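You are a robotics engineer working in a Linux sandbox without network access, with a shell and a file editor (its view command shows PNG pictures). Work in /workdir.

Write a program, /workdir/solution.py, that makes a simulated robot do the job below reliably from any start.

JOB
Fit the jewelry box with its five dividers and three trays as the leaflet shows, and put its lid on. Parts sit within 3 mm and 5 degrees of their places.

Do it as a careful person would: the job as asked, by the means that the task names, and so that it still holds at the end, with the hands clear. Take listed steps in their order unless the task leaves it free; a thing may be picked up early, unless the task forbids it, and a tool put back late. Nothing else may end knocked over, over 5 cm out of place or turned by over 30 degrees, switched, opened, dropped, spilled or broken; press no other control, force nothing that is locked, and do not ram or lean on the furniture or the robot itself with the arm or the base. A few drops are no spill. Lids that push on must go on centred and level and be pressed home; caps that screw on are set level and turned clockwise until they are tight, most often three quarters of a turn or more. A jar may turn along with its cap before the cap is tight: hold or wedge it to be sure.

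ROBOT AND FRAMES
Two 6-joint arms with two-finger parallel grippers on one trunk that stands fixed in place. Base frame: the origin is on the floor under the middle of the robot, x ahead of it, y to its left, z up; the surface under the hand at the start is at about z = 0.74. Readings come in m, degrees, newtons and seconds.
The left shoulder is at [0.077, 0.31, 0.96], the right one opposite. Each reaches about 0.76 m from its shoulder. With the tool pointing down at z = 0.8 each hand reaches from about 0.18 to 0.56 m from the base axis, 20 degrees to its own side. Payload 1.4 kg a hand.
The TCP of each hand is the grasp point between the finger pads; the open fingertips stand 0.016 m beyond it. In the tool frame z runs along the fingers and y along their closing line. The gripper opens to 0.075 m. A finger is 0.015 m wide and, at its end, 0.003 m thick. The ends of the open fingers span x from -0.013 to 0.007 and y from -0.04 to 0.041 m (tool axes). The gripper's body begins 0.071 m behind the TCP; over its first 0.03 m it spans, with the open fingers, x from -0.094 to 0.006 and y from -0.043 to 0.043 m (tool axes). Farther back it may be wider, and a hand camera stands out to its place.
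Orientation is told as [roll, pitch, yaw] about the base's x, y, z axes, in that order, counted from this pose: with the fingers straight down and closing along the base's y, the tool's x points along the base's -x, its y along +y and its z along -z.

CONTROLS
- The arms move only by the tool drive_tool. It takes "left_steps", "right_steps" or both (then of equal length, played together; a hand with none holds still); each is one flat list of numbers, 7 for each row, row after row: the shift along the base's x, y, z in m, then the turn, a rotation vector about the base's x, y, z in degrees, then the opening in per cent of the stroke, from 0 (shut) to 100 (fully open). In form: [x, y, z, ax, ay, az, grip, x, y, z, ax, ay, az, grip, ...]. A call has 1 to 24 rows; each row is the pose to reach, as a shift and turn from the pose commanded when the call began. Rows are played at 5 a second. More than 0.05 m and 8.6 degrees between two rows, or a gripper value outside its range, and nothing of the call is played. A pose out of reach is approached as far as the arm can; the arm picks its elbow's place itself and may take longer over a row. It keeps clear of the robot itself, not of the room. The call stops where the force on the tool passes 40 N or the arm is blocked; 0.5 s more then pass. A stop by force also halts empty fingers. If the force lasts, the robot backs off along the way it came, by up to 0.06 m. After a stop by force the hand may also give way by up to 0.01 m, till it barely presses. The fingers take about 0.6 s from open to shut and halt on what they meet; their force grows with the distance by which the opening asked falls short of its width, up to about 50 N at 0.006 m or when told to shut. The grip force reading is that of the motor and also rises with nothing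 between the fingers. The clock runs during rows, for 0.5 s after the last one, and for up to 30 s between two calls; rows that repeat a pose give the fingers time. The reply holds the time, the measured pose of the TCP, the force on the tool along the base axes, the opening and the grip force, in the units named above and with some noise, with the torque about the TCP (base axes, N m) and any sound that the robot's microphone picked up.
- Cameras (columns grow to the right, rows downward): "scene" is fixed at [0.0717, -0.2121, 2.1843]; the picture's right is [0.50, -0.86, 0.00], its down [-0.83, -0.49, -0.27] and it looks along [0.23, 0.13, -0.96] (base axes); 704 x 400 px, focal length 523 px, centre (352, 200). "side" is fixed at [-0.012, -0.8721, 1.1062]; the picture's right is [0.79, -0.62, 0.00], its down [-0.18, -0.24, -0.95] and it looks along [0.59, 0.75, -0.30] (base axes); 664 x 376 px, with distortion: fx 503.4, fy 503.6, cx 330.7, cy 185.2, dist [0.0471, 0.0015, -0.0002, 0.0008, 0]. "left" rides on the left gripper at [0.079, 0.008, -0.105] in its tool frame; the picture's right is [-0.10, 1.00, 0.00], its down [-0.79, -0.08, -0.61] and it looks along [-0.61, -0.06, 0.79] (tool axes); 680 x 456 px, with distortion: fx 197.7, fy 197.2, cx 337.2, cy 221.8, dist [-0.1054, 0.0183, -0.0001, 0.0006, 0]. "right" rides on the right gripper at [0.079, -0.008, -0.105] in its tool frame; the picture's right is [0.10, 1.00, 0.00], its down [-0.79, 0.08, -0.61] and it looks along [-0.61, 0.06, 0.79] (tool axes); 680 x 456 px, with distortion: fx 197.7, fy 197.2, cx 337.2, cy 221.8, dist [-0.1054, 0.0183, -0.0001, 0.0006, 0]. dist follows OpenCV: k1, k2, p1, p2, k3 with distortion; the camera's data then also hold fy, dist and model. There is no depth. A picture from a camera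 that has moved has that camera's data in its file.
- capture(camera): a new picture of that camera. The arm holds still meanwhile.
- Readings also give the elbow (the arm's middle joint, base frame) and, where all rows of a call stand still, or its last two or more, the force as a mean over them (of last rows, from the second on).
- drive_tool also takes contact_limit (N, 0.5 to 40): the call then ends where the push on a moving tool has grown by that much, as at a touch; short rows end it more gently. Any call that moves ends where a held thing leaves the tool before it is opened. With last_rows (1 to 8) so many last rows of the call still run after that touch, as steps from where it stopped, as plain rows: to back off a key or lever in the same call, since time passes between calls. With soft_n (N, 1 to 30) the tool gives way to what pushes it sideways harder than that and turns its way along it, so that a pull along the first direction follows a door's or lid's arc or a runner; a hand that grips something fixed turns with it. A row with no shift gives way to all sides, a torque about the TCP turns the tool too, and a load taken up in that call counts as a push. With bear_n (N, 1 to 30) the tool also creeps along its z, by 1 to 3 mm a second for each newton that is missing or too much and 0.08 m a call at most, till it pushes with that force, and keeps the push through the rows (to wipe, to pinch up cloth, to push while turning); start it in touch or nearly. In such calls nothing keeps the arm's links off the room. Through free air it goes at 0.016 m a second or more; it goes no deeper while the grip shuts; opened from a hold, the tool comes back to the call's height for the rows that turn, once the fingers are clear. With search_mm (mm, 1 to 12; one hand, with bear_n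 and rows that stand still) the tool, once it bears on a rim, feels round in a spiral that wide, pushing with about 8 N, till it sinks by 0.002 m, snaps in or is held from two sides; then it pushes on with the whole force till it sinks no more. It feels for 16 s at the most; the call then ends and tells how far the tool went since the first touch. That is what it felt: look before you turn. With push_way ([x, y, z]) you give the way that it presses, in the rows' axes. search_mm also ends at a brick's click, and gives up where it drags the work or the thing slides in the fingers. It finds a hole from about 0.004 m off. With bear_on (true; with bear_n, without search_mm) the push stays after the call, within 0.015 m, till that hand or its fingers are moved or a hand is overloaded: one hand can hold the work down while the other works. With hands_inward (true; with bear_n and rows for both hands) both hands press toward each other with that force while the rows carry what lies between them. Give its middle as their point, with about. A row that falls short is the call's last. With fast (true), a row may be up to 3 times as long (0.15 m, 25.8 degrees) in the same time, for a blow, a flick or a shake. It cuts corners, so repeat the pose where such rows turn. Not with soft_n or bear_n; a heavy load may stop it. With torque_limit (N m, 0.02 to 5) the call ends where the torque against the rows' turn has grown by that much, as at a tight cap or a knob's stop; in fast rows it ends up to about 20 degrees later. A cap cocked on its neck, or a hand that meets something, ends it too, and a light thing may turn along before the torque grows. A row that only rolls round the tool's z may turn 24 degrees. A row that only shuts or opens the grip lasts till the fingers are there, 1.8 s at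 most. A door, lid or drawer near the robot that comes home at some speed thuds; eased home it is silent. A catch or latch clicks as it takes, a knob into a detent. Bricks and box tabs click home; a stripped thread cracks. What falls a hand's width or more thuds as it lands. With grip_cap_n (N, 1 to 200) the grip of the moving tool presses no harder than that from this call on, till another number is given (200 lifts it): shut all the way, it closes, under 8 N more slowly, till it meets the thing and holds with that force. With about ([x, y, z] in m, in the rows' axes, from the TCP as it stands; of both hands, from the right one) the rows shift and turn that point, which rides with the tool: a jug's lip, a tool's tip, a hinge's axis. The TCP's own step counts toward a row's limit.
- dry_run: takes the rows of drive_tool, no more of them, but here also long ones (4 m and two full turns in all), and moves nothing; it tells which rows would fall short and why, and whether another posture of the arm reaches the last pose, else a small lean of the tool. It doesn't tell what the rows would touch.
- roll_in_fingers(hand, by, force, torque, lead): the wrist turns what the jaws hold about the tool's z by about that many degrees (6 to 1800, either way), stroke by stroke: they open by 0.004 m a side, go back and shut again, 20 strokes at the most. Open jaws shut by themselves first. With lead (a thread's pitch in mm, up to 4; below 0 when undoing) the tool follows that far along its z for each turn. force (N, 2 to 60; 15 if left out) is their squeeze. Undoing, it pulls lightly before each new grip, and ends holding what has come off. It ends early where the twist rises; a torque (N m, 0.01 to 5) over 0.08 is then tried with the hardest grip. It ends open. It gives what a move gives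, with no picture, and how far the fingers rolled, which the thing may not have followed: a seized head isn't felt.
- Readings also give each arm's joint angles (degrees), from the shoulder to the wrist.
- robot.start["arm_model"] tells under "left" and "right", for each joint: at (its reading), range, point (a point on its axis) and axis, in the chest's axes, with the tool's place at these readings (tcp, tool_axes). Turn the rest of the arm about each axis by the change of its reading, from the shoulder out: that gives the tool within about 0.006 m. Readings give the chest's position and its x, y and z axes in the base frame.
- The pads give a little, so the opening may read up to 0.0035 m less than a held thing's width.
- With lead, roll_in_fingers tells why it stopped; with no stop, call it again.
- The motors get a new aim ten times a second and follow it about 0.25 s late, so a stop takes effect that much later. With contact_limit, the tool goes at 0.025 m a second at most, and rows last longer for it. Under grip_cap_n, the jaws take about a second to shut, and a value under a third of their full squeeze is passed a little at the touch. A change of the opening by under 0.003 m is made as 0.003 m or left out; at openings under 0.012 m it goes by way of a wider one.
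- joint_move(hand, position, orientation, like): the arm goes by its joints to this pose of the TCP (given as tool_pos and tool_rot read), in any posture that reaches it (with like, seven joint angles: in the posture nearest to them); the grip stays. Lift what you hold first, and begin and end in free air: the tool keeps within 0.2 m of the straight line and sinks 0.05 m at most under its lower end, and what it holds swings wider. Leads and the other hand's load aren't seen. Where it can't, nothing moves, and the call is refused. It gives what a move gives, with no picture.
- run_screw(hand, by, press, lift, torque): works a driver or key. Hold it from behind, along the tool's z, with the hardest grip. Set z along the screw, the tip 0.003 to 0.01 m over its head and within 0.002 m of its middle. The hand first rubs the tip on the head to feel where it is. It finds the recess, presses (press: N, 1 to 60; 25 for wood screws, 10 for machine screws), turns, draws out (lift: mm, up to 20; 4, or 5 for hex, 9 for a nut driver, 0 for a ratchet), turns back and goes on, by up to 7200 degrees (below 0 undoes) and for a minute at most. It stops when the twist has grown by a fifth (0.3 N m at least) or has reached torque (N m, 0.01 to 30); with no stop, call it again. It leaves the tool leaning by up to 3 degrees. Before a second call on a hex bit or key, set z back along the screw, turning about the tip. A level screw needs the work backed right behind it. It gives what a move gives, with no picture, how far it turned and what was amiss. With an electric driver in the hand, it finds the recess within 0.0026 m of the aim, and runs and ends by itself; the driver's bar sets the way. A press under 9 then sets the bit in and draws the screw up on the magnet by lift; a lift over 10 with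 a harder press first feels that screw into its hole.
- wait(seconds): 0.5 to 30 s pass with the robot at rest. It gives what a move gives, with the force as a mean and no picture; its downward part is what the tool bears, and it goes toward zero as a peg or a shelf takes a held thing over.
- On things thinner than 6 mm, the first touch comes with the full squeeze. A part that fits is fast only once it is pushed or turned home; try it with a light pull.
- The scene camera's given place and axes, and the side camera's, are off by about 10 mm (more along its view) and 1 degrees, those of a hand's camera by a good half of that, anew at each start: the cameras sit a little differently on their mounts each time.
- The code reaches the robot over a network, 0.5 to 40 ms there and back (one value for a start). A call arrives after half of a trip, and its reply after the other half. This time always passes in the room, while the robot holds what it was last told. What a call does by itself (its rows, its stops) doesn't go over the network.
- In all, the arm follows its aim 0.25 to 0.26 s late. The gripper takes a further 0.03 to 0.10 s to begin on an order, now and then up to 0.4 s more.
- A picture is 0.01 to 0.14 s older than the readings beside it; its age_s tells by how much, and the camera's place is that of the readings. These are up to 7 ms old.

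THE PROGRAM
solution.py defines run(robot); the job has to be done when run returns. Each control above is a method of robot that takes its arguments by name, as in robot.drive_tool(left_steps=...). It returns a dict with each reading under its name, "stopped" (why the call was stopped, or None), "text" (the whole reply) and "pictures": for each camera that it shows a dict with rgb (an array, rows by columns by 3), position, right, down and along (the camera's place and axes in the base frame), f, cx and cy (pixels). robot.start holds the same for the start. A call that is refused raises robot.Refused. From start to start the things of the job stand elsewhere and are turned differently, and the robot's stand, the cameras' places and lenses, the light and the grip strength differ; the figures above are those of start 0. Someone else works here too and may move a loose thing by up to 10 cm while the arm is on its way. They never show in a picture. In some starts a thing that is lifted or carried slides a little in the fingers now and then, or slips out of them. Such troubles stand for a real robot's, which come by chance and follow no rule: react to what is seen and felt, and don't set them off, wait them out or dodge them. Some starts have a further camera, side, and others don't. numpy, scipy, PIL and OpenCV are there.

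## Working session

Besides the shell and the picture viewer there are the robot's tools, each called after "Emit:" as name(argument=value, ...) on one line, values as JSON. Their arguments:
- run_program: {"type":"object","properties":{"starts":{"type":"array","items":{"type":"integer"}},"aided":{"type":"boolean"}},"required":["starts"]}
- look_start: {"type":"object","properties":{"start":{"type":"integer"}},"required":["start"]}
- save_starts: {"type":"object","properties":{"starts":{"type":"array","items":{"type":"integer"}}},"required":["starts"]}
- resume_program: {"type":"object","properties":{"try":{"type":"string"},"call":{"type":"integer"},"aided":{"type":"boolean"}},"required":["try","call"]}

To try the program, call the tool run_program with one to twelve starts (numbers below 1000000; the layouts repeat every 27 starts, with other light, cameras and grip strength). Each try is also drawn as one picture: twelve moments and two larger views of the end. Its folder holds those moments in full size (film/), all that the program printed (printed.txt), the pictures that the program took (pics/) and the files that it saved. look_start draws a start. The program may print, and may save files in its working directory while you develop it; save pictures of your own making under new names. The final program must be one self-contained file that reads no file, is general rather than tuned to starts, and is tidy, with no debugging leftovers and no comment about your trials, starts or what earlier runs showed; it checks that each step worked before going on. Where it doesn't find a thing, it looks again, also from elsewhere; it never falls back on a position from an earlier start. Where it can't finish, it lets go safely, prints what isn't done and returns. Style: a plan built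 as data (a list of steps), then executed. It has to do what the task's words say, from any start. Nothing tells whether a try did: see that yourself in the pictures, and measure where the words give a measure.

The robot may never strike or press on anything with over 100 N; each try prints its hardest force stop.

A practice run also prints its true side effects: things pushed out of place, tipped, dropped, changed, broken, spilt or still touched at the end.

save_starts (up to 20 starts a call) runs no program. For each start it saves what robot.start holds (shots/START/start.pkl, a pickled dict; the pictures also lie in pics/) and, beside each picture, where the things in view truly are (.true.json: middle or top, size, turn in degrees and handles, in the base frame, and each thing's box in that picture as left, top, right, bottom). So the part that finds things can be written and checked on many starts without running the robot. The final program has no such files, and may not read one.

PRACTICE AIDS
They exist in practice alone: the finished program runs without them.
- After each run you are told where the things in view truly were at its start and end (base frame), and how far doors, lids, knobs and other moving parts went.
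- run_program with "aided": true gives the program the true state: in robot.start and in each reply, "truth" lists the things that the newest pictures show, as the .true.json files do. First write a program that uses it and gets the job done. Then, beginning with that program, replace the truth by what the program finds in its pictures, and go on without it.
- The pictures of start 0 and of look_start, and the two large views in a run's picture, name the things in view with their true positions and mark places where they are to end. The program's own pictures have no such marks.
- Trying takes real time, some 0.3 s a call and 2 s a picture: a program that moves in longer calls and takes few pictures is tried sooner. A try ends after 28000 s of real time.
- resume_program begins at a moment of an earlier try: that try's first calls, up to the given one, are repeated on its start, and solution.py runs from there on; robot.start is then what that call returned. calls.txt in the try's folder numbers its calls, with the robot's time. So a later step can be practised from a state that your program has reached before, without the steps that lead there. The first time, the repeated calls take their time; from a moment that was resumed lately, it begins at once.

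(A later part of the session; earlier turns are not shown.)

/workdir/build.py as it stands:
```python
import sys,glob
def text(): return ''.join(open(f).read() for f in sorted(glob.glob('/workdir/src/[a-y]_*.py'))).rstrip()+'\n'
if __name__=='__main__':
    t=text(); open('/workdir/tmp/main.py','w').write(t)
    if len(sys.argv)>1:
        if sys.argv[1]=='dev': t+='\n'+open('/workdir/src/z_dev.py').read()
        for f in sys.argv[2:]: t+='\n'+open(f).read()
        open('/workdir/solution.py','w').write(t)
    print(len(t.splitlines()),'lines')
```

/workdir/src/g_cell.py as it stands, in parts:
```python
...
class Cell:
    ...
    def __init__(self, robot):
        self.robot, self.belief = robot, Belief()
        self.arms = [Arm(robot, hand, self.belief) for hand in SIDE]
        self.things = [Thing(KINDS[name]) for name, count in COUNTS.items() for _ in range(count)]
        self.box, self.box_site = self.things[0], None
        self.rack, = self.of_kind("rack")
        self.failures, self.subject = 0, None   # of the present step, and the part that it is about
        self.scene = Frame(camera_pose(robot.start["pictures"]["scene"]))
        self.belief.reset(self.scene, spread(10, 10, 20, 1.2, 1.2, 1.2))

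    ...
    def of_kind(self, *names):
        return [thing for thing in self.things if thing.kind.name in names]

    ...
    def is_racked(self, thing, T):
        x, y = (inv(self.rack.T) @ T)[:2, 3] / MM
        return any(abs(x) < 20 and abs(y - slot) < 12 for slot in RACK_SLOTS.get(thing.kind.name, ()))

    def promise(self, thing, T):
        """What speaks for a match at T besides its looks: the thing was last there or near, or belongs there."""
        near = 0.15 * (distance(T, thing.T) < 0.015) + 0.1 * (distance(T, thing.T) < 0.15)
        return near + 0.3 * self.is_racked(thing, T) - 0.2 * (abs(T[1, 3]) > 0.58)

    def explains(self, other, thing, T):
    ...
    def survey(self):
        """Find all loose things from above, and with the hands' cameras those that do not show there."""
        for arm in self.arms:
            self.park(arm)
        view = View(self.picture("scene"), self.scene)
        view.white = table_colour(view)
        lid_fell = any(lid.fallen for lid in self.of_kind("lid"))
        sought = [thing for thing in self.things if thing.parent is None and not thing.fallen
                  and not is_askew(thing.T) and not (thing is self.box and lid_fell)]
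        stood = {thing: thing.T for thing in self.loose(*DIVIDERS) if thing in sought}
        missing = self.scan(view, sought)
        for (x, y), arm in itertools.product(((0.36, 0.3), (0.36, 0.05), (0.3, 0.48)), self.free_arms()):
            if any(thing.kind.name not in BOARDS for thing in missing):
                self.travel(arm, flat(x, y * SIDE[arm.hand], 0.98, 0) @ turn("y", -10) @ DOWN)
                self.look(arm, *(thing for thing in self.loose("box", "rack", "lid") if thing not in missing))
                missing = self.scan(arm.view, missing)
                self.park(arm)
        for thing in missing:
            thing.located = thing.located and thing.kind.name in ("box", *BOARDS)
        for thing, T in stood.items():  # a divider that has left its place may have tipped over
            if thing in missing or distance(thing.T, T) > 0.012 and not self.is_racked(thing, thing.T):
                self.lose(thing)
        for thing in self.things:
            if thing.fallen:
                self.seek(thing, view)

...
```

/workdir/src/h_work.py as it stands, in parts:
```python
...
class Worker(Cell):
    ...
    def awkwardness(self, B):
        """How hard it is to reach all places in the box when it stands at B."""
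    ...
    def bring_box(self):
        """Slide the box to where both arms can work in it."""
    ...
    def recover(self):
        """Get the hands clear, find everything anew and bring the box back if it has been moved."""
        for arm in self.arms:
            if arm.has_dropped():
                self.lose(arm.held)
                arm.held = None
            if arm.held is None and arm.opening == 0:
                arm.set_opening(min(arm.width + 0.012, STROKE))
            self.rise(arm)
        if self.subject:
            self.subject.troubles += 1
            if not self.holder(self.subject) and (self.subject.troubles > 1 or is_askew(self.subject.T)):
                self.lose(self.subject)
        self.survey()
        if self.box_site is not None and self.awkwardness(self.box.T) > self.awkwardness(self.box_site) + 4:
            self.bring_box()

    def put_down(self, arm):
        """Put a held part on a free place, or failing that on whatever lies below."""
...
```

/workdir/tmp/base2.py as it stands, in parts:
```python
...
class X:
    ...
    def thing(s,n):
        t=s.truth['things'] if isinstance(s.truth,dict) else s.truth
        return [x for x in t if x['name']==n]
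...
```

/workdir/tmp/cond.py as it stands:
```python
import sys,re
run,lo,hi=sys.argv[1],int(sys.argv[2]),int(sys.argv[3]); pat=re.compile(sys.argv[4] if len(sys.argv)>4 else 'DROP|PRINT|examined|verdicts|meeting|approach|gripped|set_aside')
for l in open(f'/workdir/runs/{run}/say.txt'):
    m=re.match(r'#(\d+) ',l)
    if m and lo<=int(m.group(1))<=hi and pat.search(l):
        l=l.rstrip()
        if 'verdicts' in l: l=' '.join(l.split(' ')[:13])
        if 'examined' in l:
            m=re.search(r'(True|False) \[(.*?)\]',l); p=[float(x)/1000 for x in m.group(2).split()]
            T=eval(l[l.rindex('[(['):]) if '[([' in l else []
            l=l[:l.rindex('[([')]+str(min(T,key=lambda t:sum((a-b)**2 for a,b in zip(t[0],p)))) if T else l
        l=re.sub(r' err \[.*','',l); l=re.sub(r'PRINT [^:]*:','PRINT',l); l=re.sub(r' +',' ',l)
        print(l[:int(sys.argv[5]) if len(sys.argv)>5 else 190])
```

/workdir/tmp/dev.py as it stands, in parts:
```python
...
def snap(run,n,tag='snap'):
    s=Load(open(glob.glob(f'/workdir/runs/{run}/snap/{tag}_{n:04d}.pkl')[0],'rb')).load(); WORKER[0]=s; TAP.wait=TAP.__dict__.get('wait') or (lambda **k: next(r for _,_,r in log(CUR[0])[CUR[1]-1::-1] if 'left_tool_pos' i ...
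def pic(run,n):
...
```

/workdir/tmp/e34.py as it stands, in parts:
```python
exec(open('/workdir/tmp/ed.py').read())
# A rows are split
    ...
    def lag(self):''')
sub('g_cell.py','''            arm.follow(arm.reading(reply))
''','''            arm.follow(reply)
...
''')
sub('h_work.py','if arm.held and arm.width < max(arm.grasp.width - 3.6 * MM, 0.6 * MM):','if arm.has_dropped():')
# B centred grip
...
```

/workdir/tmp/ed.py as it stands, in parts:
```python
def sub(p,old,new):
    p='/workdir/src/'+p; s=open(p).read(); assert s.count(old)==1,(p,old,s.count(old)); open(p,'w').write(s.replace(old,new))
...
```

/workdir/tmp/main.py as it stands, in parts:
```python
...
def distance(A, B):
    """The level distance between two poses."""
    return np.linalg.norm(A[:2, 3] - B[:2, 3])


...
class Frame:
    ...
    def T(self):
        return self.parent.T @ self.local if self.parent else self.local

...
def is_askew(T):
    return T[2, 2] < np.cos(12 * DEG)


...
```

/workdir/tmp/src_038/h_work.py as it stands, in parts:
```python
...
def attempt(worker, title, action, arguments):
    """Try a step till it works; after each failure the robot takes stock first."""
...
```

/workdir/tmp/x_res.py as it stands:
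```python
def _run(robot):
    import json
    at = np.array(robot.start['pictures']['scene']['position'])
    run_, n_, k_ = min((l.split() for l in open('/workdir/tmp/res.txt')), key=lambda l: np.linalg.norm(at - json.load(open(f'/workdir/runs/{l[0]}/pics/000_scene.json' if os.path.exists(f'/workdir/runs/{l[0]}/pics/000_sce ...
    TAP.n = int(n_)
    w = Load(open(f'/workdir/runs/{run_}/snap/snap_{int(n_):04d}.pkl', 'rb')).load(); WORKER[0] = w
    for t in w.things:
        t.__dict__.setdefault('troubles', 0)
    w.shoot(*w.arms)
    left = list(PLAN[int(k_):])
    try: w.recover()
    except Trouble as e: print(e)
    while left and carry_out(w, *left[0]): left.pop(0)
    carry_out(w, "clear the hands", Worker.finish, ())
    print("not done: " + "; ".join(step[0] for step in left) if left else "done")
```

```bash
cd /workdir && sed -n '812,814p' runs/044_start196/calls.txt | cut -c1-200; python - <<'E'
exec(open('/workdir/tmp/ed.py').read())
sub('g_cell.py','''        near = 0.15 * (distance(T, thing.T) < 0.015) + 0.1 * (distance(T, thing.T) < 0.15)
        return near + 0.3 * self.is_racked(thing, T) - 0.2 * (abs(T[1, 3]) > 0.58)
''','''        moved_by = distance(T, thing.T)
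        near = 0.15 * (moved_by < 0.015) + 0.1 * (moved_by < 0.15)
        far = thing is self.box and self.box_site is not None and moved_by > 0.2
        return near + 0.3 * self.is_racked(thing, T) - 0.2 * (abs(T[1, 3]) > 0.58) - 0.3 * far
''')
sub('g_cell.py','''        lid_fell = any(lid.fallen for lid in self.of_kind("lid"))
        sought = [thing for thing in self.things if thing.parent is None and not thing.fallen
                  and not is_askew(thing.T) and not (thing is self.box and lid_fell)]
''','''        covered = self.lid.fallen or self.lid.parent is self.box
        sought = [thing for thing in self.things if thing.parent is None and not thing.fallen
                  and not is_askew(thing.T) and not (thing is self.box and covered)]
''')
sub('g_cell.py','''        self.rack, = self.of_kind("rack")
''','''        self.rack, self.lid = self.of_kind("rack", "lid")
''')
sub('h_work.py','''        if self.box_site is not None and self.awkwardness(self.box.T) > self.awkwardness(self.box_site) + 4:
            self.bring_box()
''','''        if self.box_site is not None and self.awkwardness(self.box.T) > self.awkwardness(self.box_site) + 4:
            if self.failures % 2:   # every other attempt makes do with the box where it is
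                self.bring_box()
''')
E
grep -n 'kind.name == "lid"\|kind.name != "lid"' src/[a-y]*.py
```

```text
812 811.3 s drive_tool
813 811.3 s capture
814 819.5 s capture
src/h_work.py:329:            if sight is self.box and thing.kind.name == "lid" and thing.gaps(arm.tool.T[:3, 3]) < 0:
src/h_work.py:363:            if thing.kind.name == "lid" and attempt % 2:
src/h_work.py:393:            down = height < kind.leeway[2] - 0.8 * (kind.name != "lid")
src/h_work.py:420:        if thing.kind.name == "lid":    # from one side, a lid that rides on the rim can look seated
```

```bash
cd /workdir && python - <<'E'
exec(open('/workdir/tmp/ed.py').read())
sub('h_work.py','if sight is self.box and thing.kind.name == "lid" and thing.gaps','if sight is self.box and thing is self.lid and thing.gaps')
sub('h_work.py','if thing.kind.name == "lid" and attempt % 2:','if thing is self.lid and attempt % 2:')
sub('h_work.py','0.8 * (kind.name != "lid")','0.8 * (arm.held is not self.lid)')
sub('h_work.py','if thing.kind.name == "lid":    # from','if thing is self.lid:   # from')
E
sed -i "s/    for t in w.things:/    w.lid = w.things[-1]\n    for t in w.things:/" tmp/x_res.py
sed -i "s/load(); WORKER\[0\]=s;/load(); s.lid=s.things[-1]; WORKER[0]=s;/" tmp/dev.py
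echo '044_start196 813 10' > tmp/res.txt; python build.py dev tmp/x_res.py
```

```text
2158 lines
```

Emit:
resume_program(try="044_start196", call=813, aided=true)

```text
start 196: the program ran to its end; ended at 942 s after 92 calls; force stops 0; side effects: none; picture: runs/045_start196/film.png
truly, at the start (base frame, m): jewelry box middle [0.554, 0.078, 0.771], turned -104.0 degrees; long divider middle [0.602, 0.389, 0.763], turned -91.0 degrees; long divider middle [0.65, 0.388, 0.763], turned -91.0 degrees; short divider middle [0.458, 0.39, 0.763], turned -91.0 degrees; short divider middle [0.506, 0.389, 0.763], turned -91.0 degrees; short divider middle [0.554, 0.389, 0.763], turned -91.0 degrees; red-lined tray middle [0.491, -0.358, 0.758], turned 80.0 degrees; green-lined tray middle [0.381, -0.096, 0.754], turned -93.0 degrees; blue-lined tray middle [0.443, -0.235, 0.758], turned -2.0 degrees; jewelry box lid middle [0.721, -0.269, 0.766], turned 130.0 degrees; tray board middle [0.578, -0.224, 0.744], turned -91.0 degrees; divider board middle [0.578, 0.389, 0.749], turned -91.0 degrees
truly, at the end (base frame, m): jewelry box middle [0.361, 0.064, 0.771], turned -88.0 degrees; long divider middle [0.382, 0.065, 0.762], turned -88.0 degrees; long divider middle [0.341, 0.064, 0.762], turned -88.0 degrees; short divider middle [0.363, 0.019, 0.762], turned -178.0 degrees; short divider middle [0.361, 0.064, 0.762], turned -178.0 degrees; short divider middle [0.36, 0.109, 0.762], turned 2.0 degrees; red-lined tray middle [0.36, 0.124, 0.785], turned 92.0 degrees; green-lined tray middle [0.362, 0.063, 0.785], turned -89.0 degrees; blue-lined tray middle [0.363, 0.004, 0.785], turned 92.0 degrees; jewelry box lid middle [0.361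, 0.063, 0.814], turned 92.0 degrees; divider board middle [0.575, 0.387, 0.749], turned -91.0 degrees
#905 done
#905 end t=942 real=1127
```

```bash
cd /workdir && python tmp/cond.py 045_start196 800 1058 '.' 200 | head -50
```

```text
#820 look L:boxX0.48/324/s6>0.51/317/s2
#823 look L:boxX0.37/367/s5>0.36/362/s2
#826 look L:box 0.61/367/s9>0.63/362/s4
#826 verdicts 65 2 55/0.98(r-2 p-1 z816) 55/0.98(r-2 p-1 z816) 55/0.98(r-2 p-1 z816)
#828 look L:lid 1.00/126/s0
#828 examined lid at [360.5 70. ] True [361.3 68. 815.7] tilt 2 ['L:lid 1.00/126/s0'] ERR [ 4. -2.4 0.7] ([0.362, 0.065, 0.814], 0)
#828 survey box(363,71,-89) rack(579,389,-90) board(584,-222,90) lid(362,68,91)
#828 ==== put_in ('lid', 0, 0, 0) t=861 real=1010
#828 approach lid left pitch 15 roll 0 w 14.0 cost 0.0 [361.9 67.6 798.7] 91
#831 look L:lid 0.94/182/s5 L:box 0.66/126/s15>0.68/126/s1
#834 look L:lid 0.92/184/s4 L:box 0.66/82/s3>0.73/82/s2
#845 look L:lid 0.92/169/s0 L:box 0.68/81/s2>0.74/81/s1
#846 gripped w 13.8 miss [ 1.4 -0.3 1.4 0. -0.2 -0.1]
#850 look L:lid 0.90/146/s0
#850 hold [-1.3 -0.2 -1.4 0. 0.2 0.1] w 13.8
#854 look R:box 0.95/145/s0
#858 watch L:lid 0.91/148/s0 R:box 0.96/150/s0 R:lid 0.88/247/s4 rel [ 0.7 1.4 28.2 -0.8 0. -0.1] ERR [-0.3 0.7 0.2]
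#868 watch L:lid 0.91/146/s0 R:box 0.87/136/s0 R:lid 0.89/267/s1 rel [-2.3 1.2 13.2 0.2 0. 0.2] ERR [-1.3 0.1 0.2]
#874 watch L:lid 0.91/146/s0 R:lid 0.90/264/s2 R:box 0.97/97/s0 rel [-0.8 2.1 9.6 0.4 0. 0. ] ERR [-0.8 1. -0.4]
#885 lower False 11 -1.0,-0.1,1.7|-0.0 f0.2 ; -0.6,-0.2,0.5|0.1 f1.1 ; 0.2,-0.5,0.1|-0.0 f4.2 ; 0.3,-0.5,0.1|-0.0 f4.1 ; 0.3,-0.5,0.1|-0.0 f4.0 ; 0.4,-0.3,0.3|-0.0 f4.8 ; 0.5,-0.5,0.4|-0.1 f3.6 F [0. 
#888 watch L:lid 0.92/145/s0 R:lid 0.95/245/s1 R:box 1.00/88/s0 rel [-0.2 -0.1 0.1 -0.2 -0.2 -0.1] ERR [-1.2 0. 0.1]
#890 lower False 2 -0.3,-0.2,-0.1|-0.1 f3.0 ; -0.3,-0.2,-0.3|-0.1 f6.1 F [0.4 3.3 3.8]
#893 watch L:lid 0.92/146/s0 R:lid 0.95/226/s1 R:box 0.99/88/s0 rel [-0.3 -0.1 -0. -0.2 -0.2 -0.1] ERR [-1.4 0. -0. ]
#900 watch L:lid 0.97/341/s0 R:lid 0.99/322/s2 R:box 0.99/88/s0 L:box 0.91/86/s2 rel [ 0.6 -0.5 0.8 -0.3 -0.2 0. ] ERR [-0.5 -0.3 0.8]
#900 truth [('long ', -0.3, 21.0, 22.0, 0), ('long ', -0.7, -20.0, 22.0, 0), ('short', 45.0, 0.4, 22.0, 0), ('short', 0.0, 0.0, 22.0, 0), ('short', -45.0, 0.6, 22.0, 0), ('red-l', -60.0, 1.1, 45.0, 0)
#905 PRINT done
#905 PRINT end t=942 real=1127
```

```bash
cd /workdir && python build.py dev && cp -r src tmp/src_046 && rm -rf runs/042_*/pics runs/04[01]_*/pics 2>/dev/null; df -h /workdir | tail -1
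```

```text
2141 lines
/dev/vda        252G   18G   64G  22% /
```

Emit:
run_program(starts=[200,201,202,203,204,205,206,207,208,210,211,213], aided=true)

```text
start 200: the program ran to its end; ended at 806 s after 799 calls; force stops 0; side effects: none; picture: runs/046_start200/film.png
truly, at the start (base frame, m): jewelry box middle [0.498, 0.061, 0.771], turned -88.0 degrees; long divider middle [0.561, 0.401, 0.763], turned -87.0 degrees; long divider middle [0.609, 0.403, 0.763], turned -87.0 degrees; short divider middle [0.418, 0.395, 0.763], turned -87.0 degrees; short divider middle [0.466, 0.397, 0.763], turned -87.0 degrees; short divider middle [0.513, 0.399, 0.763], turned -87.0 degrees; red-lined tray middle [0.38, -0.322, 0.758], turned 36.0 degrees; green-lined tray middle [0.291, -0.048, 0.749], turned 23.0 degrees; blue-lined tray middle [0.454, -0.219, 0.758], turned -91.0 degrees; jewelry box lid middle [0.616, -0.303, 0.766], turned 92.0 degrees; tray board middle [0.536, -0.22, 0.744], turned -91.0 degrees; divider board middle [0.537, 0.4, 0.749], turned -87.0 degrees
truly, at the end (base frame, m): jewelry box middle [0.403, 0.059, 0.771], turned -81.0 degrees; long divider middle [0.424, 0.062, 0.762], turned -81.0 degrees; long divider middle [0.383, 0.056, 0.762], turned -81.0 degrees; short divider middle [0.411, 0.015, 0.762], turned -171.0 degrees; short divider middle [0.404, 0.059, 0.762], turned -171.0 degrees; short divider middle [0.396, 0.104, 0.762], turned -171.0 degrees; red-lined tray middle [0.395, 0.118, 0.785], turned 99.0 degrees; green-lined tray middle [0.403, 0.058, 0.785], turned -81.0 degrees; blue-lined tray middle [0.414, 0.001, 0.785], turned -81.0 degrees; jewelry box lid middle [0.404, 0.06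, 0.814], turned -81.0 degrees; divider board middle [0.533, 0.399, 0.749], turned -88.0 degrees
#799 done
#799 end t=806 real=1197

start 201: the program ran to its end; ended at 807 s after 832 calls; force stops 0; side effects: none; picture: runs/046_start201/film.png
truly, at the start (base frame, m): jewelry box middle [0.519, 0.024, 0.771], turned -72.0 degrees; long divider middle [0.567, 0.363, 0.763], turned -92.0 degrees; long divider middle [0.615, 0.362, 0.763], turned -92.0 degrees; short divider middle [0.423, 0.367, 0.763], turned -92.0 degrees; short divider middle [0.471, 0.366, 0.763], turned -92.0 degrees; short divider middle [0.519, 0.365, 0.763], turned -92.0 degrees; red-lined tray middle [0.379, -0.391, 0.758], turned 158.0 degrees; green-lined tray middle [0.298, -0.089, 0.749], turned 178.0 degrees; blue-lined tray middle [0.417, -0.268, 0.758], turned -93.0 degrees; jewelry box lid middle [0.572, -0.256, 0.766], turned 79.0 degrees; tray board middle [0.499, -0.273, 0.744], turned -93.0 degrees; divider board middle [0.543, 0.364, 0.749], turned -92.0 degrees
truly, at the end (base frame, m): jewelry box middle [0.412, 0.037, 0.771], turned -78.0 degrees; long divider middle [0.432, 0.042, 0.762], turned -78.0 degrees; long divider middle [0.392, 0.033, 0.762], turned -78.0 degrees; short divider middle [0.421, -0.007, 0.762], turned -167.0 degrees; short divider middle [0.411, 0.037, 0.762], turned -168.0 degrees; short divider middle [0.403, 0.081, 0.762], turned -168.0 degrees; red-lined tray middle [0.4, 0.095, 0.785], turned -78.0 degrees; green-lined tray middle [0.412, 0.038, 0.785], turned 102.0 degrees; blue-lined tray middle [0.424, -0.02, 0.785], turned -77.0 degrees; jewelry box lid middle [0.411, 0.037, 0.814], turned 102.0 degrees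; divider board middle [0.546, 0.364, 0.749], turned -92.0 degrees; tray board middle [0.499, -0.273, 0.744], turned -93.0 degrees
#756 put the lid on: the lid is not where it was
#832 done
#832 end t=807 real=1199

start 202: the program ran to its end; ended at 797 s after 816 calls; force stops 0; side effects: none; picture: runs/046_start202/film.png
truly, at the start (base frame, m): jewelry box middle [0.458, -0.024, 0.771], turned -82.0 degrees; long divider middle [0.555, 0.284, 0.763], turned -94.0 degrees; long divider middle [0.603, 0.281, 0.763], turned -94.0 degrees; short divider middle [0.411, 0.295, 0.763], turned -94.0 degrees; short divider middle [0.459, 0.291, 0.763], turned -94.0 degrees; short divider middle [0.507, 0.288, 0.763], turned -94.0 degrees; red-lined tray middle [0.401, -0.435, 0.758], turned -110.0 degrees; green-lined tray middle [0.617, -0.167, 0.758], turned -173.0 degrees; blue-lined tray middle [0.457, -0.335, 0.758], turned 91.0 degrees; jewelry box lid middle [0.673, -0.376, 0.766], turned 0.0 degrees; divider board middle [0.531, 0.286, 0.749], turned -94.0 degrees; tray board middle [0.523, -0.309, 0.744], turned -91.0 degrees
truly, at the end (base frame, m): jewelry box middle [0.401, -0.008, 0.771], turned -102.0 degrees; long divider middle [0.421, -0.012, 0.762], turned 78.0 degrees; long divider middle [0.38, -0.003, 0.762], turned 78.0 degrees; short divider middle [0.391, -0.051, 0.762], turned 168.0 degrees; short divider middle [0.401, -0.008, 0.762], turned 168.0 degrees; short divider middle [0.41, 0.037, 0.762], turned 168.0 degrees; red-lined tray middle [0.414, 0.05, 0.785], turned -102.0 degrees; green-lined tray middle [0.401, -0.008, 0.785], turned -102.0 degrees; blue-lined tray middle [0.387, -0.065, 0.785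], turned 78.0 degrees; jewelry box lid middle [0.401, -0.007, 0.814], turned 78.0 degrees; tray board middle [0.523, -0.309, 0.744], turned -91.0 degrees; divider board middle [0.533, 0.286, 0.749], turned -94.0 degrees
#816 done
#816 end t=797 real=1150

start 203: the program ran to its end; ended at 749 s after 798 calls; force stops 0; side effects: none; picture: runs/046_start203/film.png
truly, at the start (base frame, m): jewelry box middle [0.472, 0.084, 0.771], turned -74.0 degrees; long divider middle [0.545, 0.4, 0.763], turned -96.0 degrees; long divider middle [0.593, 0.396, 0.763], turned -96.0 degrees; short divider middle [0.402, 0.415, 0.763], turned -96.0 degrees; short divider middle [0.45, 0.41, 0.763], turned -96.0 degrees; short divider middle [0.498, 0.405, 0.763], turned -96.0 degrees; red-lined tray middle [0.375, -0.406, 0.756], turned 143.0 degrees; green-lined tray middle [0.376, -0.119, 0.758], turned -139.0 degrees; blue-lined tray middle [0.518, -0.105, 0.758], turned -53.0 degrees; jewelry box lid middle [0.64, -0.267, 0.766], turned -4.0 degrees; tray board middle [0.494, -0.229, 0.744], turned -82.0 degrees; divider board middle [0.521, 0.403, 0.749], turned -96.0 degrees
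truly, at the end (base frame, m): jewelry box middle [0.365, 0.069, 0.771], turned -78.0 degrees; long divider middle [0.385, 0.073, 0.762], turned 102.0 degrees; long divider middle [0.345, 0.065, 0.762], turned -78.0 degrees; short divider middle [0.374, 0.025, 0.762], turned -168.0 degrees; short divider middle [0.365, 0.069, 0.762], turned -168.0 degrees; short divider middle [0.355, 0.113, 0.762], turned -168.0 degrees; red-lined tray middle [0.353, 0.128, 0.785], turned -78.0 degrees; green-lined tray middle [0.366, 0.07, 0.785], turned -78.0 degrees; blue-lined tray middle [0.378, 0.012, 0.785], turned -78.0 degrees; jewelry box lid middle [0.365, 0.069, 0.814], turned 102.0 degrees; divider board middle [0.522, 0.403, 0.749], turned -96.0 degrees; tray board middle [0.494, -0.229, 0.744], turned -82.0 degrees
#798 done
#798 end t=749 real=1210

start 204: the program ran to its end; ended at 847 s after 887 calls; force stops 0; side effects: none; picture: runs/046_start204/film.png
truly, at the start (base frame, m): jewelry box middle [0.559, 0.089, 0.771], turned -70.0 degrees; long divider middle [0.593, 0.418, 0.763], turned -83.0 degrees; long divider middle [0.641, 0.424, 0.763], turned -83.0 degrees; short divider middle [0.45, 0.401, 0.763], turned -83.0 degrees; short divider middle [0.498, 0.407, 0.763], turned -83.0 degrees; short divider middle [0.545, 0.413, 0.763], turned -83.0 degrees; red-lined tray middle [0.419, -0.368, 0.756], turned -83.0 degrees; green-lined tray middle [0.499, -0.093, 0.758], turned 75.0 degrees; blue-lined tray middle [0.491, -0.274, 0.758], turned -112.0 degrees; jewelry box lid middle [0.682, -0.246, 0.766], turned 176.0 degrees; divider board middle [0.569, 0.416, 0.749], turned -83.0 degrees; tray board middle [0.568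, -0.233, 0.744], turned -98.0 degrees
truly, at the end (base frame, m): jewelry box middle [0.386, 0.049, 0.771], turned -78.0 degrees; long divider middle [0.406, 0.054, 0.762], turned -78.0 degrees; long divider middle [0.366, 0.045, 0.762], turned -78.0 degrees; short divider middle [0.395, 0.006, 0.762], turned -168.0 degrees; short divider middle [0.386, 0.05, 0.762], turned -168.0 degrees; short divider middle [0.377, 0.094, 0.762], turned 12.0 degrees; red-lined tray middle [0.374, 0.108, 0.785], turned 102.0 degrees; green-lined tray middle [0.387, 0.049, 0.785], turned 102.0 degrees; blue-lined tray middle [0.398, -0.009, 0.785], turned -78.0 degrees; jewelry box lid middle [0.386, 0.049, 0.814], turned -78.0 degrees; divider board middle [0.569, 0.415, 0.749], turned -83.0 degrees
#887 done
#887 end t=847 real=1252

start 205: the program ran to its end; ended at 830 s after 844 calls; force stops 0; side effects: none; picture: runs/046_start205/film.png
truly, at the start (base frame, m): jewelry box middle [0.519, -0.004, 0.771], turned -123.0 degrees; long divider middle [0.539, 0.312, 0.763], turned -85.0 degrees; long divider middle [0.587, 0.316, 0.763], turned -85.0 degrees; short divider middle [0.396, 0.3, 0.763], turned -85.0 degrees; short divider middle [0.443, 0.304, 0.763], turned -85.0 degrees; short divider middle [0.491, 0.308, 0.763], turned -85.0 degrees; red-lined tray middle [0.49, -0.434, 0.758], turned -62.0 degrees; green-lined tray middle [0.294, -0.125, 0.749], turned -5.0 degrees; blue-lined tray middle [0.497, -0.23, 0.758], turned 154.0 degrees; jewelry box lid middle [0.682, -0.36, 0.766], turned -168.0 degrees; divider board middle [0.515, 0.31, 0.749], turned -85.0 degrees; tray board middle [0.538, -0.336, 0.744], turned -89.0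 degrees
truly, at the end (base frame, m): jewelry box middle [0.404, 0.025, 0.771], turned -80.0 degrees; long divider middle [0.424, 0.029, 0.762], turned 100.0 degrees; long divider middle [0.383, 0.021, 0.762], turned 100.0 degrees; short divider middle [0.411, -0.02, 0.762], turned -170.0 degrees; short divider middle [0.403, 0.025, 0.762], turned -170.0 degrees; short divider middle [0.396, 0.069, 0.762], turned -170.0 degrees; red-lined tray middle [0.393, 0.082, 0.785], turned 100.0 degrees; green-lined tray middle [0.403, 0.025, 0.785], turned -80.0 degrees; blue-lined tray middle [0.415, -0.034, 0.785], turned -80.0 degrees; jewelry box lid middle [0.404, 0.024, 0.814], turned -79.0 degrees; divider board middle [0.516, 0.31, 0.749], turned -85.0 degrees; tray board middle [0.538, -0.336, 0.744], turned -89.0 degrees
#844 done
#844 end t=830 real=1220

start 206: the program ran to its end; ended at 903 s after 877 calls; force stops 0; side effects: none; picture: runs/046_start206/film.png
truly, at the start (base frame, m): jewelry box middle [0.521, 0.017, 0.771], turned -87.0 degrees; long divider middle [0.546, 0.301, 0.763], turned -93.0 degrees; long divider middle [0.594, 0.298, 0.763], turned -93.0 degrees; short divider middle [0.402, 0.307, 0.763], turned -93.0 degrees; short divider middle [0.45, 0.305, 0.763], turned -93.0 degrees; short divider middle [0.498, 0.303, 0.763], turned -93.0 degrees; red-lined tray middle [0.489, -0.344, 0.758], turned 141.0 degrees; green-lined tray middle [0.369, -0.094, 0.749], turned 161.0 degrees; blue-lined tray middle [0.536, -0.555, 0.749], turned 91.0 degrees; jewelry box lid middle [0.68, -0.387, 0.766], turned -119.0 degrees; divider board middle [0.522, 0.302, 0.749], turned -93.0 degrees; tray board middle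 [0.53, -0.325, 0.744], turned -90.0 degrees
truly, at the end (base frame, m): jewelry box middle [0.387, 0.023, 0.771], turned -100.0 degrees; long divider middle [0.407, 0.02, 0.762], turned 80.0 degrees; long divider middle [0.367, 0.028, 0.762], turned 80.0 degrees; short divider middle [0.379, -0.02, 0.762], turned 170.0 degrees; short divider middle [0.387, 0.024, 0.762], turned 170.0 degrees; short divider middle [0.395, 0.068, 0.762], turned 170.0 degrees; red-lined tray middle [0.398, 0.082, 0.785], turned -100.0 degrees; green-lined tray middle [0.386, 0.024, 0.785], turned 80.0 degrees; blue-lined tray middle [0.377, -0.035, 0.785], turned -100.0 degrees; jewelry box lid middle [0.387, 0.024, 0.814], turned -100.0 degrees; tray board middle [0.53, -0.325, 0.744], turned -90.0 degrees; divider board middle [0.523, 0.302, 0.749], turned -93.0 degrees
#877 done
#877 end t=903 real=1315

start 207: the program ran to its end; ended at 1120 s after 1061 calls; force stops 0; side effects: none; picture: runs/046_start207/film.png
truly, at the start (base frame, m): jewelry box middle [0.445, 0.078, 0.771], turned -67.0 degrees; long divider middle [0.562, 0.388, 0.763], turned -92.0 degrees; long divider middle [0.61, 0.386, 0.763], turned -92.0 degrees; short divider middle [0.418, 0.392, 0.763], turned -92.0 degrees; short divider middle [0.466, 0.391, 0.763], turned -92.0 degrees; short divider middle [0.514, 0.389, 0.763], turned -92.0 degrees; red-lined tray middle [0.407, -0.301, 0.758], turned 71.0 degrees; green-lined tray middle [0.418, -0.099, 0.757], turned 100.0 degrees; blue-lined tray middle [0.441, -0.423, 0.754], turned 110.0 degrees; jewelry box lid middle [0.657, -0.309, 0.766], turned -73.0 degrees; tray board middle [0.519, -0.236, 0.744], turned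 -84.0 degrees; divider board middle [0.538, 0.388, 0.749], turned -92.0 degrees
truly, at the end (base frame, m): jewelry box middle [0.384, 0.049, 0.771], turned -77.0 degrees; long divider middle [0.404, 0.054, 0.762], turned -77.0 degrees; long divider middle [0.364, 0.044, 0.762], turned -77.0 degrees; short divider middle [0.394, 0.006, 0.762], turned -167.0 degrees; short divider middle [0.384, 0.05, 0.762], turned -167.0 degrees; short divider middle [0.373, 0.093, 0.762], turned -167.0 degrees; red-lined tray middle [0.371, 0.106, 0.785], turned 103.0 degrees; green-lined tray middle [0.383, 0.049, 0.785], turned 103.0 degrees; blue-lined tray middle [0.397, -0.009, 0.785], turned -77.0 degrees; jewelry box lid middle [0.384, 0.05, 0.814], turned -76.0 degrees; divider board middle [0.54, 0.388, 0.749], turned -92.0 degrees
#610 put the green tray in the middle: the green is not where it was
#645 put the green tray in the middle: the green is not where it was
#847 put the lid on: the fingers did not get round the lid
#1061 done
#1061 end t=1120 real=1600

start 208: the program ran to its end; ended at 795 s after 826 calls; force stops 0; side effects: none; picture: runs/046_start208/film.png
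truly, at the start (base frame, m): jewelry box middle [0.518, -0.023, 0.771], turned -117.0 degrees; long divider middle [0.543, 0.306, 0.763], turned -85.0 degrees; long divider middle [0.59, 0.31, 0.763], turned -85.0 degrees; short divider middle [0.399, 0.295, 0.763], turned -85.0 degrees; short divider middle [0.447, 0.298, 0.763], turned -85.0 degrees; short divider middle [0.495, 0.302, 0.763], turned -85.0 degrees; red-lined tray middle [0.415, -0.443, 0.758], turned 27.0 degrees; green-lined tray middle [0.295, -0.189, 0.754], turned 51.0 degrees; blue-lined tray middle [0.413, -0.327, 0.758], turned -94.0 degrees; jewelry box lid middle [0.575, -0.338, 0.766], turned -94.0 degrees; tray board middle [0.495, -0.333, 0.744], turned -94.0 degrees; divider board middle [0.519, 0.304, 0.749], turned -85.0 degrees
truly, at the end (base frame, m): jewelry box middle [0.404, -0.003, 0.771], turned -101.0 degrees; long divider middle [0.425, -0.007, 0.762], turned 79.0 degrees; long divider middle [0.384, 0.001, 0.762], turned 79.0 degrees; short divider middle [0.396, -0.047, 0.762], turned 169.0 degrees; short divider middle [0.404, -0.003, 0.762], turned 169.0 degrees; short divider middle [0.413, 0.041, 0.762], turned 169.0 degrees; red-lined tray middle [0.417, 0.056, 0.785], turned 79.0 degrees; green-lined tray middle [0.405, -0.004, 0.785], turned 79.0 degrees; blue-lined tray middle [0.394, -0.061, 0.785], turned -101.0 degrees; jewelry box lid middle [0.404, -0.002, 0.814], turned -101.0 degrees; tray board middle [0.495, -0.333, 0.744], turned -94.0 degrees; divider board middle [0.519, 0.304, 0.749], turned -85.0 degrees
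#826 done
#826 end t=795 real=1219

start 210: the program ran to its end; ended at 785 s after 799 calls; force stops 0; side effects: none; picture: runs/046_start210/film.png
truly, at the start (base frame, m): jewelry box middle [0.488, 0.072, 0.771], turned -90.0 degrees; long divider middle [0.541, 0.397, 0.763], turned -101.0 degrees; long divider middle [0.588, 0.388, 0.763], turned -101.0 degrees; short divider middle [0.399, 0.425, 0.763], turned -101.0 degrees; short divider middle [0.446, 0.416, 0.763], turned -101.0 degrees; short divider middle [0.493, 0.406, 0.763], turned -101.0 degrees; red-lined tray middle [0.473, -0.412, 0.755], turned 3.0 degrees; green-lined tray middle [0.344, -0.106, 0.758], turned 74.0 degrees; blue-lined tray middle [0.411, -0.27, 0.758], turned -61.0 degrees; jewelry box lid middle [0.595, -0.22, 0.766], turned -83.0 degrees; tray board middle [0.516, -0.23, 0.744], turned -83.0 degrees; divider board middle [0.517, 0.402, 0.749], turned -101.0 degrees
truly, at the end (base frame, m): jewelry box middle [0.348, 0.046, 0.771], turned -103.0 degrees; long divider middle [0.368, 0.041, 0.762], turned 77.0 degrees; long divider middle [0.328, 0.05, 0.762], turned -103.0 degrees; short divider middle [0.337, 0.002, 0.762], turned 167.0 degrees; short divider middle [0.348, 0.046, 0.762], turned 167.0 degrees; short divider middle [0.359, 0.09, 0.762], turned 167.0 degrees; red-lined tray middle [0.362, 0.103, 0.785], turned 77.0 degrees; green-lined tray middle [0.347, 0.045, 0.785], turned 77.0 degrees; blue-lined tray middle [0.335, -0.013, 0.785], turned 77.0 degrees; jewelry box lid middle [0.349, 0.046, 0.814], turned -103.0 degrees; divider board middle [0.517, 0.402, 0.749], turned -101.0 degrees; tray board middle [0.516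, -0.23, 0.744], turned -83.0 degrees
#799 done
#799 end t=785 real=1226

start 211: the program ran to its end; ended at 907 s after 879 calls; force stops 0; side effects: none; picture: runs/046_start211/film.png
truly, at the start (base frame, m): jewelry box middle [0.466, 0.167, 0.771], turned -78.0 degrees; long divider middle [0.55, 0.446, 0.763], turned -90.0 degrees; long divider middle [0.598, 0.446, 0.763], turned -90.0 degrees; short divider middle [0.406, 0.445, 0.763], turned -90.0 degrees; short divider middle [0.454, 0.445, 0.763], turned -90.0 degrees; short divider middle [0.502, 0.446, 0.763], turned -90.0 degrees; red-lined tray middle [0.299, -0.308, 0.749], turned 48.0 degrees; green-lined tray middle [0.462, -0.025, 0.755], turned 91.0 degrees; blue-lined tray middle [0.453, -0.177, 0.758], turned -90.0 degrees; jewelry box lid middle [0.692, -0.216, 0.766], turned -30.0 degrees; tray board middle [0.535, -0.177, 0.744], turned -90.0 degrees
truly, at the end (base frame, m): jewelry box middle [0.346, 0.118, 0.771], turned -78.0 degrees; long divider middle [0.366, 0.122, 0.762], turned -78.0 degrees; long divider middle [0.326, 0.114, 0.762], turned -78.0 degrees; short divider middle [0.355, 0.074, 0.762], turned -168.0 degrees; short divider middle [0.346, 0.118, 0.762], turned -168.0 degrees; short divider middle [0.337, 0.163, 0.762], turned 12.0 degrees; red-lined tray middle [0.334, 0.176, 0.785], turned 101.0 degrees; green-lined tray middle [0.346, 0.119, 0.785], turned 101.0 degrees; blue-lined tray middle [0.358, 0.06, 0.785], turned -78.0 degrees; jewelry box lid middle [0.346, 0.118, 0.814], turned 102.0 degrees; divider board middle [0.527, 0.446, 0.749], turned -90.0 degrees
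#34 slide the box within reach of both arms: the box is not where it was
#54 slide the box within reach of both arms: the box is not where it was
#879 done
#879 end t=907 real=1340

start 213: the program ran to its end; ended at 1015 s after 924 calls; force stops 0; side effects: none; picture: runs/046_start213/film.png
truly, at the start (base frame, m): jewelry box middle [0.466, 0.037, 0.771], turned -97.0 degrees; long divider middle [0.544, 0.347, 0.763], turned -100.0 degrees; long divider middle [0.591, 0.339, 0.763], turned -100.0 degrees; short divider middle [0.402, 0.371, 0.763], turned -100.0 degrees; short divider middle [0.449, 0.363, 0.763], turned -100.0 degrees; short divider middle [0.496, 0.355, 0.763], turned -100.0 degrees; red-lined tray middle [0.395, -0.401, 0.758], turned 178.0 degrees; green-lined tray middle [0.413, -0.119, 0.755], turned 89.0 degrees; blue-lined tray middle [0.415, -0.276, 0.758], turned -92.0 degrees; jewelry box lid middle [0.573, -0.253, 0.766], turned 79.0 degrees; tray board middle [0.497, -0.28, 0.744], turned -92.0 degrees; divider board middle [0.52, 0.351, 0.749], turned -100.0 degrees
truly, at the end (base frame, m): jewelry box middle [0.371, 0.044, 0.771], turned -92.0 degrees; long divider middle [0.392, 0.044, 0.762], turned 88.0 degrees; long divider middle [0.351, 0.045, 0.762], turned -92.0 degrees; short divider middle [0.373, 0.089, 0.762], turned 178.0 degrees; short divider middle [0.372, 0.045, 0.762], turned -2.0 degrees; short divider middle [0.37, -0.001, 0.762], turned 178.0 degrees; red-lined tray middle [0.374, 0.104, 0.785], turned -92.0 degrees; green-lined tray middle [0.371, 0.044, 0.785], turned 87.0 degrees; blue-lined tray middle [0.369, -0.015, 0.785], turned -92.0 degrees; jewelry box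 lid middle [0.372, 0.044, 0.814], turned 88.0 degrees; divider board middle [0.521, 0.35, 0.749], turned -100.0 degrees; tray board middle [0.497, -0.28, 0.744], turned -92.0 degrees
#232 fit the right short divider: the left arm stopped: stopped in row 4 (left hand): the held thing left the tool; the commanded pose is now the measured one
#348 fit the middle short divider: no grasp reaches the short
#365 fit the middle short divider: no grasp reaches the short
#924 done
#924 end t=1015 real=1451
```

```bash
cd /workdir; python tmp/cond.py 046_start211 0 90 '.' 200; echo; python tmp/cond.py 046_start213 205 400 'PRINT|survey|examined|approach|====|gripped|hold|set_aside|meeting|verdicts' 220
```

```text
#3 survey box(440,153,-79) rack(502,433,-91) board(505,-192,89) long(572,433,89) long(525,433,89) short(382,433,90) short(430,433,90) short(477,433,90) red(268,-320,48) green(432,-37,91) blue(422,-192
#6 look L:box 0.97/518/s6
#8 look L:box 0.98/518/s0
#13 look R:box 0.98/571/s4
#15 look R:box 0.98/570/s0
#15 slide [464.5 172.7] -78 -> [340. 120.] -78
#15 approach box left pitch 10 roll 0 w 11.0 cost 0.0 [464.5 172.7 740.1] -78
#20 look L:box 0.86/452/s0
#23 look L:box 0.62/412/s1>0.71/370/s0
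#34 look L:boxX0.55/465/s1>0.65/472/s2
#34 PRINT the box is not where it was
#37 survey box(465,173,-78) rack(525,455,-90) board(530,-168,89) long(597,453,89) long(548,453,89) short(405,452,90) short(452,453,90) short(500,453,90) red(293,-297,48) green(457,-17,91) blue(448,-17
#37 slide [464.6 173.2] -78 -> [340. 120.] -78
#37 approach box left pitch 10 roll 0 w 11.0 cost 0.0 [464.6 173.2 740.1] -78
#40 look L:box 0.76/368/s0>0.76/368/s0
#43 look L:box 0.51/475/s0>0.71/371/s0
#54 look L:boxX0.58/473/s2>0.65/481/s2
#54 PRINT the box is not where it was
#57 survey box(463,173,-78) rack(525,455,-90) board(530,-168,89) long(597,453,90) long(548,453,89) short(405,453,90) short(453,453,90) short(500,453,90) red(293,-297,48) green(458,-17,91) blue(448,-17
#57 slide [463.3 172.7] -78 -> [340. 120.] -78
#57 approach box left pitch 5 roll 0 w 11.0 cost 0.2 [463.3 172.7 740.1] -78
#60 look L:box 0.93/424/s1
#63 look L:box 0.77/496/s0>0.85/496/s0
#74 look L:box 0.74/481/s0>0.74/477/s0
#75 gripped w 10.7 miss [-1.6 0.3 1.2 -0.1 -0.3 0. ]
#81 look L:box 0.79/491/s1>0.79/491/s0
#81 box at [341.5 121.5 740.1] -78
#81 ==== put_in ('long', 0, 20.5, 0) t=161 real=252
#81 approach long left pitch 0 roll -3 w 6.0 cost 0.2 [547.3 452.7 749. ] 89
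#84 look L:long 1.00/206/s2 L:rack 0.97/266/s2 L:long 0.99/195/s1 L:short 0.99/210/s1 L:short 1.00/205/s0 L:short 0.99/131/s0
#87 look L:long 0.99/113/s0 L:rack 0.98/233/s1 L:long 1.00/157/s0 L:short 0.83/171/s0 L:short 1.00/163/s0 L:short 1.00/97/s0

#205 ==== put_in ('short', 45, 0, 90) t=235 real=370
#205 approach short left pitch 0 roll 0 w 6.0 cost 0.0 [400.6 368.1 749.1] 81
#224 gripped w 5.2 miss [-0.3 -0.2 1.3 0.1 0. -0.2]
#228 hold [ 0.2 -0.1 -1.2 0.4 -0.1 -0.4] w 5.2
#232 PRINT the left arm stopped: stopped in row 4 (left hand): the held thing left the tool; the commanded pose is now the measured one
#247 verdicts 36 2 87/0.92(r5 p-1 z763) 68/1.00(r64 p-1 z757) 67/1.00(r63 p0 z757)
#249 examined short at [420. 365.] True [451.3 360.9 763. ] tilt 5 ['L:short 0.92/128/s0'] ERR [-0. -1. -0.3] ([0.452, 0.362, 0.763], 10)
#258 verdicts 36 2 67/1.00(r64 p-1 z757) 67/0.99(r63 p-0 z757) 67/1.00(r63 p0 z757)
#260 examined short at [422.5 367.5] True [427.6 366.7 757.1] tilt 64 ['L:short 1.00/113/s0'] ERR [ 0.4 -1.9 -0.1] ([0.429, 0.368, 0.757], 64)
#260 survey box(369,43,-92) rack(521,349,-100) board(498,-279,88) short(450,361,80) short(497,353,80) short(415,369,80) red(396,-404,-2) green(414,-117,89) blue(416,-277,88) lid(574,-252,78)
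#260 ==== put_in ('short', 45, 0, 90) t=329 real=491
#260 approach short left pitch 0 roll 0 w 6.0 cost 0.0 [496.7 353.3 749. ] 80
#278 gripped w 5.2 miss [ 1.8 -0.2 0.7 -0. 0.1 0.1]
#282 hold [-1.8 -0. -0.6 0.3 -0.3 -0.3] w 5.2
#348 ==== put_in ('short', 0, 0, 90) t=405 real=590
#348 PRINT no grasp reaches the short
#363 verdicts 36 2 88/0.93(r8 p-1 z762) 86/0.97(r8 p-0 z762) 85/0.97(r9 p0 z761)
#365 examined short at [455. 362.5] True [451.6 360.8 763. ] tilt 8 ['L:short 0.90/148/s0'] ERR [ 0.1 -1.3 -0.2] ([0.452, 0.362, 0.763], 10)
#365 survey box(371,43,-92) rack(521,349,-99) board(498,-280,88) short(450,361,80) short(416,369,81) red(396,-403,-2) green(413,-118,89) blue(416,-278,88) lid(575,-252,78)
#365 ==== put_in ('short', 0, 0, 90) t=451 real=649
#365 PRINT no grasp reaches the short
#376 verdicts 36 2 64/1.00(r64 p0 z757) 62/1.00(r68 p1 z756) 60/1.00(r64 p0 z757)
#378 examined short at [422.5 362.5] True [428.7 366.7 757.5] tilt 64 ['L:short 1.00/107/s0'] ERR [ 0.3 -1.6 0.3] ([0.429, 0.368, 0.757], 64)
#387 verdicts 36 2 72/0.93(r9 p1 z761) 71/0.93(r9 p1 z761) 69/0.93(r9 p-1 z762)
#389 examined short at [455. 360.] True [453.2 360.9 763. ] tilt 9 ['L:short 0.92/128/s0'] ERR [ 0.2 -1.2 -0.3] ([0.452, 0.362, 0.763], 10)
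#389 survey box(371,44,-92) rack(523,350,-100) board(498,-280,88) short(418,369,80) short(451,361,81) red(397,-402,-2) green(415,-117,89) blue(415,-277,87) lid(575,-252,78)
#389 ==== put_in ('short', 0, 0, 90) t=506 real=732
#389 approach short left pitch 0 roll 0 w 6.0 cost 0.3 [451.1 361.4 749.4] 81
```

```bash
cd /workdir && python tmp/cond.py 046_start207 595 1061 'PRINT|survey|examined|approach|====|gripped|hold|set_aside|meeting|verdicts|look' 200 | head -90
```

```text
#596 look L:green 0.95/253/s4 L:box 0.95/222/s2
#599 look L:green 0.89/177/s4 L:box 0.93/181/s1
#610 look L:green?- L:box 0.92/116/s0
#610 PRINT the green is not where it was
#618 look R:box 0.91/432/s0
#621 look R:box 0.90/512/s1
#624 look R:box 0.98/441/s0
#624 verdicts 9 2 294/0.95(r-0 p-14 z755) 294/0.95(r-0 p-14 z755) 293/0.95(r-0 p-14 z756)
#626 look R:green 1.00/444/s0
#626 examined green at [422.5 -97.5] True [421.7 -98.1 754.9] tilt 14 ['R:green 1.00/444/s0'] ERR [ 0.6 0.4 -2.2] ([0.418, -0.099, 0.757], 15)
#626 survey box(385,51,-77) rack(544,391,-92) board(523,-237,96) green(422,-100,100) blue(443,-425,109) lid(663,-310,107)
#626 ==== put_in ('green', -0.3, 0, 0, (3, 2)) t=643 real=934
#626 approach green left pitch 10 roll 0 w 6.0 cost 0.0 [ 422.1 -100.3 746.1] 100
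#631 look L:green 0.98/299/s1 L:box 0.95/215/s1
#634 look L:green 0.93/170/s1 L:box 0.92/180/s1
#645 look L:green?- L:box 0.94/117/s1
#645 PRINT the green is not where it was
#653 look R:box 0.91/382/s0
#656 look R:box 0.81/509/s1
#659 look R:box 0.93/273/s0
#659 verdicts 9 2 244/0.97(r-0 p-14 z757) 244/0.97(r-0 p-14 z757) 243/0.97(r-0 p-14 z756)
#661 look R:green 0.97/407/s0
#661 examined green at [422.5 -97.5] True [422.4 -98. 756.8] tilt 14 ['R:green 0.97/407/s0'] ERR [ 0.5 -0.2 -0.2] ([0.418, -0.099, 0.757], 15)
#661 survey box(385,50,-77) rack(546,392,-92) board(524,-236,96) green(423,-100,100) blue(444,-425,109) lid(662,-310,107)
#661 ==== put_in ('green', -0.3, 0, 0, (3, 2)) t=713 real=1047
#661 approach green left pitch 0 roll 0 w 6.0 cost 0.7 [ 422.8 -100.2 748. ] 100
#666 look L:green 0.96/368/s1 L:box 0.96/169/s1
#669 look L:green 0.86/261/s1 L:box 0.94/173/s1
#681 look L:green 0.79/159/s1>0.80/159/s0 L:box 0.84/136/s1
#682 gripped w 5.0 miss [-0.4 0.6 0.7 0. -0. 0. ]
#686 look L:green 0.93/391/s0
#686 hold [-0.4 -0. -0.6 0. 0.1 -0.4] w 5.0
#689 look R:box 0.95/271/s1
#740 ==== put_in ('blue', 59.4, 0, 0, (-1.5, 0.3)) t=790 real=1179
#740 approach blue right pitch 10 roll 0 w 6.0 cost 0.0 [ 445.1 -424.9 745. ] 109
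#743 look R:blue 0.96/522/s4
#746 look R:blue 0.99/464/s1
#757 look R:blue 0.94/416/s0
#758 gripped w 5.0 miss [-0.2 0.4 1.2 -0.1 0.1 -0.1]
#762 look R:blue 0.85/409/s0
#762 hold [ 0.2 0.3 -1.1 0.2 -0.5 0.2] w 5.0
#765 look L:box 0.97/468/s1
#817 ==== put_in ('lid', 0, 0, 0) t=867 real=1289
#817 approach lid right pitch 30 roll 0 w 60.0 cost 3.0 [ 662.5 -309. 745.9] 107
#820 look R:lid 0.89/370/s0
#823 look R:lid 0.84/358/s0
#834 look R:lid 0.77/292/s0>0.76/292/s0
#837 look R:lid 0.84/355/s3
#847 look R:lid 0.77/289/s3>0.77/289/s0
#847 PRINT the fingers did not get round the lid
#851 survey box(386,51,-77) rack(547,392,-92) board(525,-235,96) lid(662,-307,108)
#851 ==== put_in ('lid', 0, 0, 0) t=904 real=1327
#851 approach lid right pitch 30 roll 0 w 60.0 cost 3.0 [ 661.6 -307.2 748.1] 108
#854 look R:lid 0.90/370/s0
#857 look R:lid 0.87/357/s0
#868 look R:lid 0.77/288/s2>0.78/288/s0
#869 gripped w 59.7 miss [-3.7 0.3 1.3 0. -0.7 0. ]
#873 look R:lid 0.87/318/s5
#873 hold [ 6.3 0.3 2.9 -0.2 0.3 0.1] w 59.4
#876 look L:box 0.91/347/s0
#1061 PRINT done
#1061 PRINT end t=1120 real=1600
```

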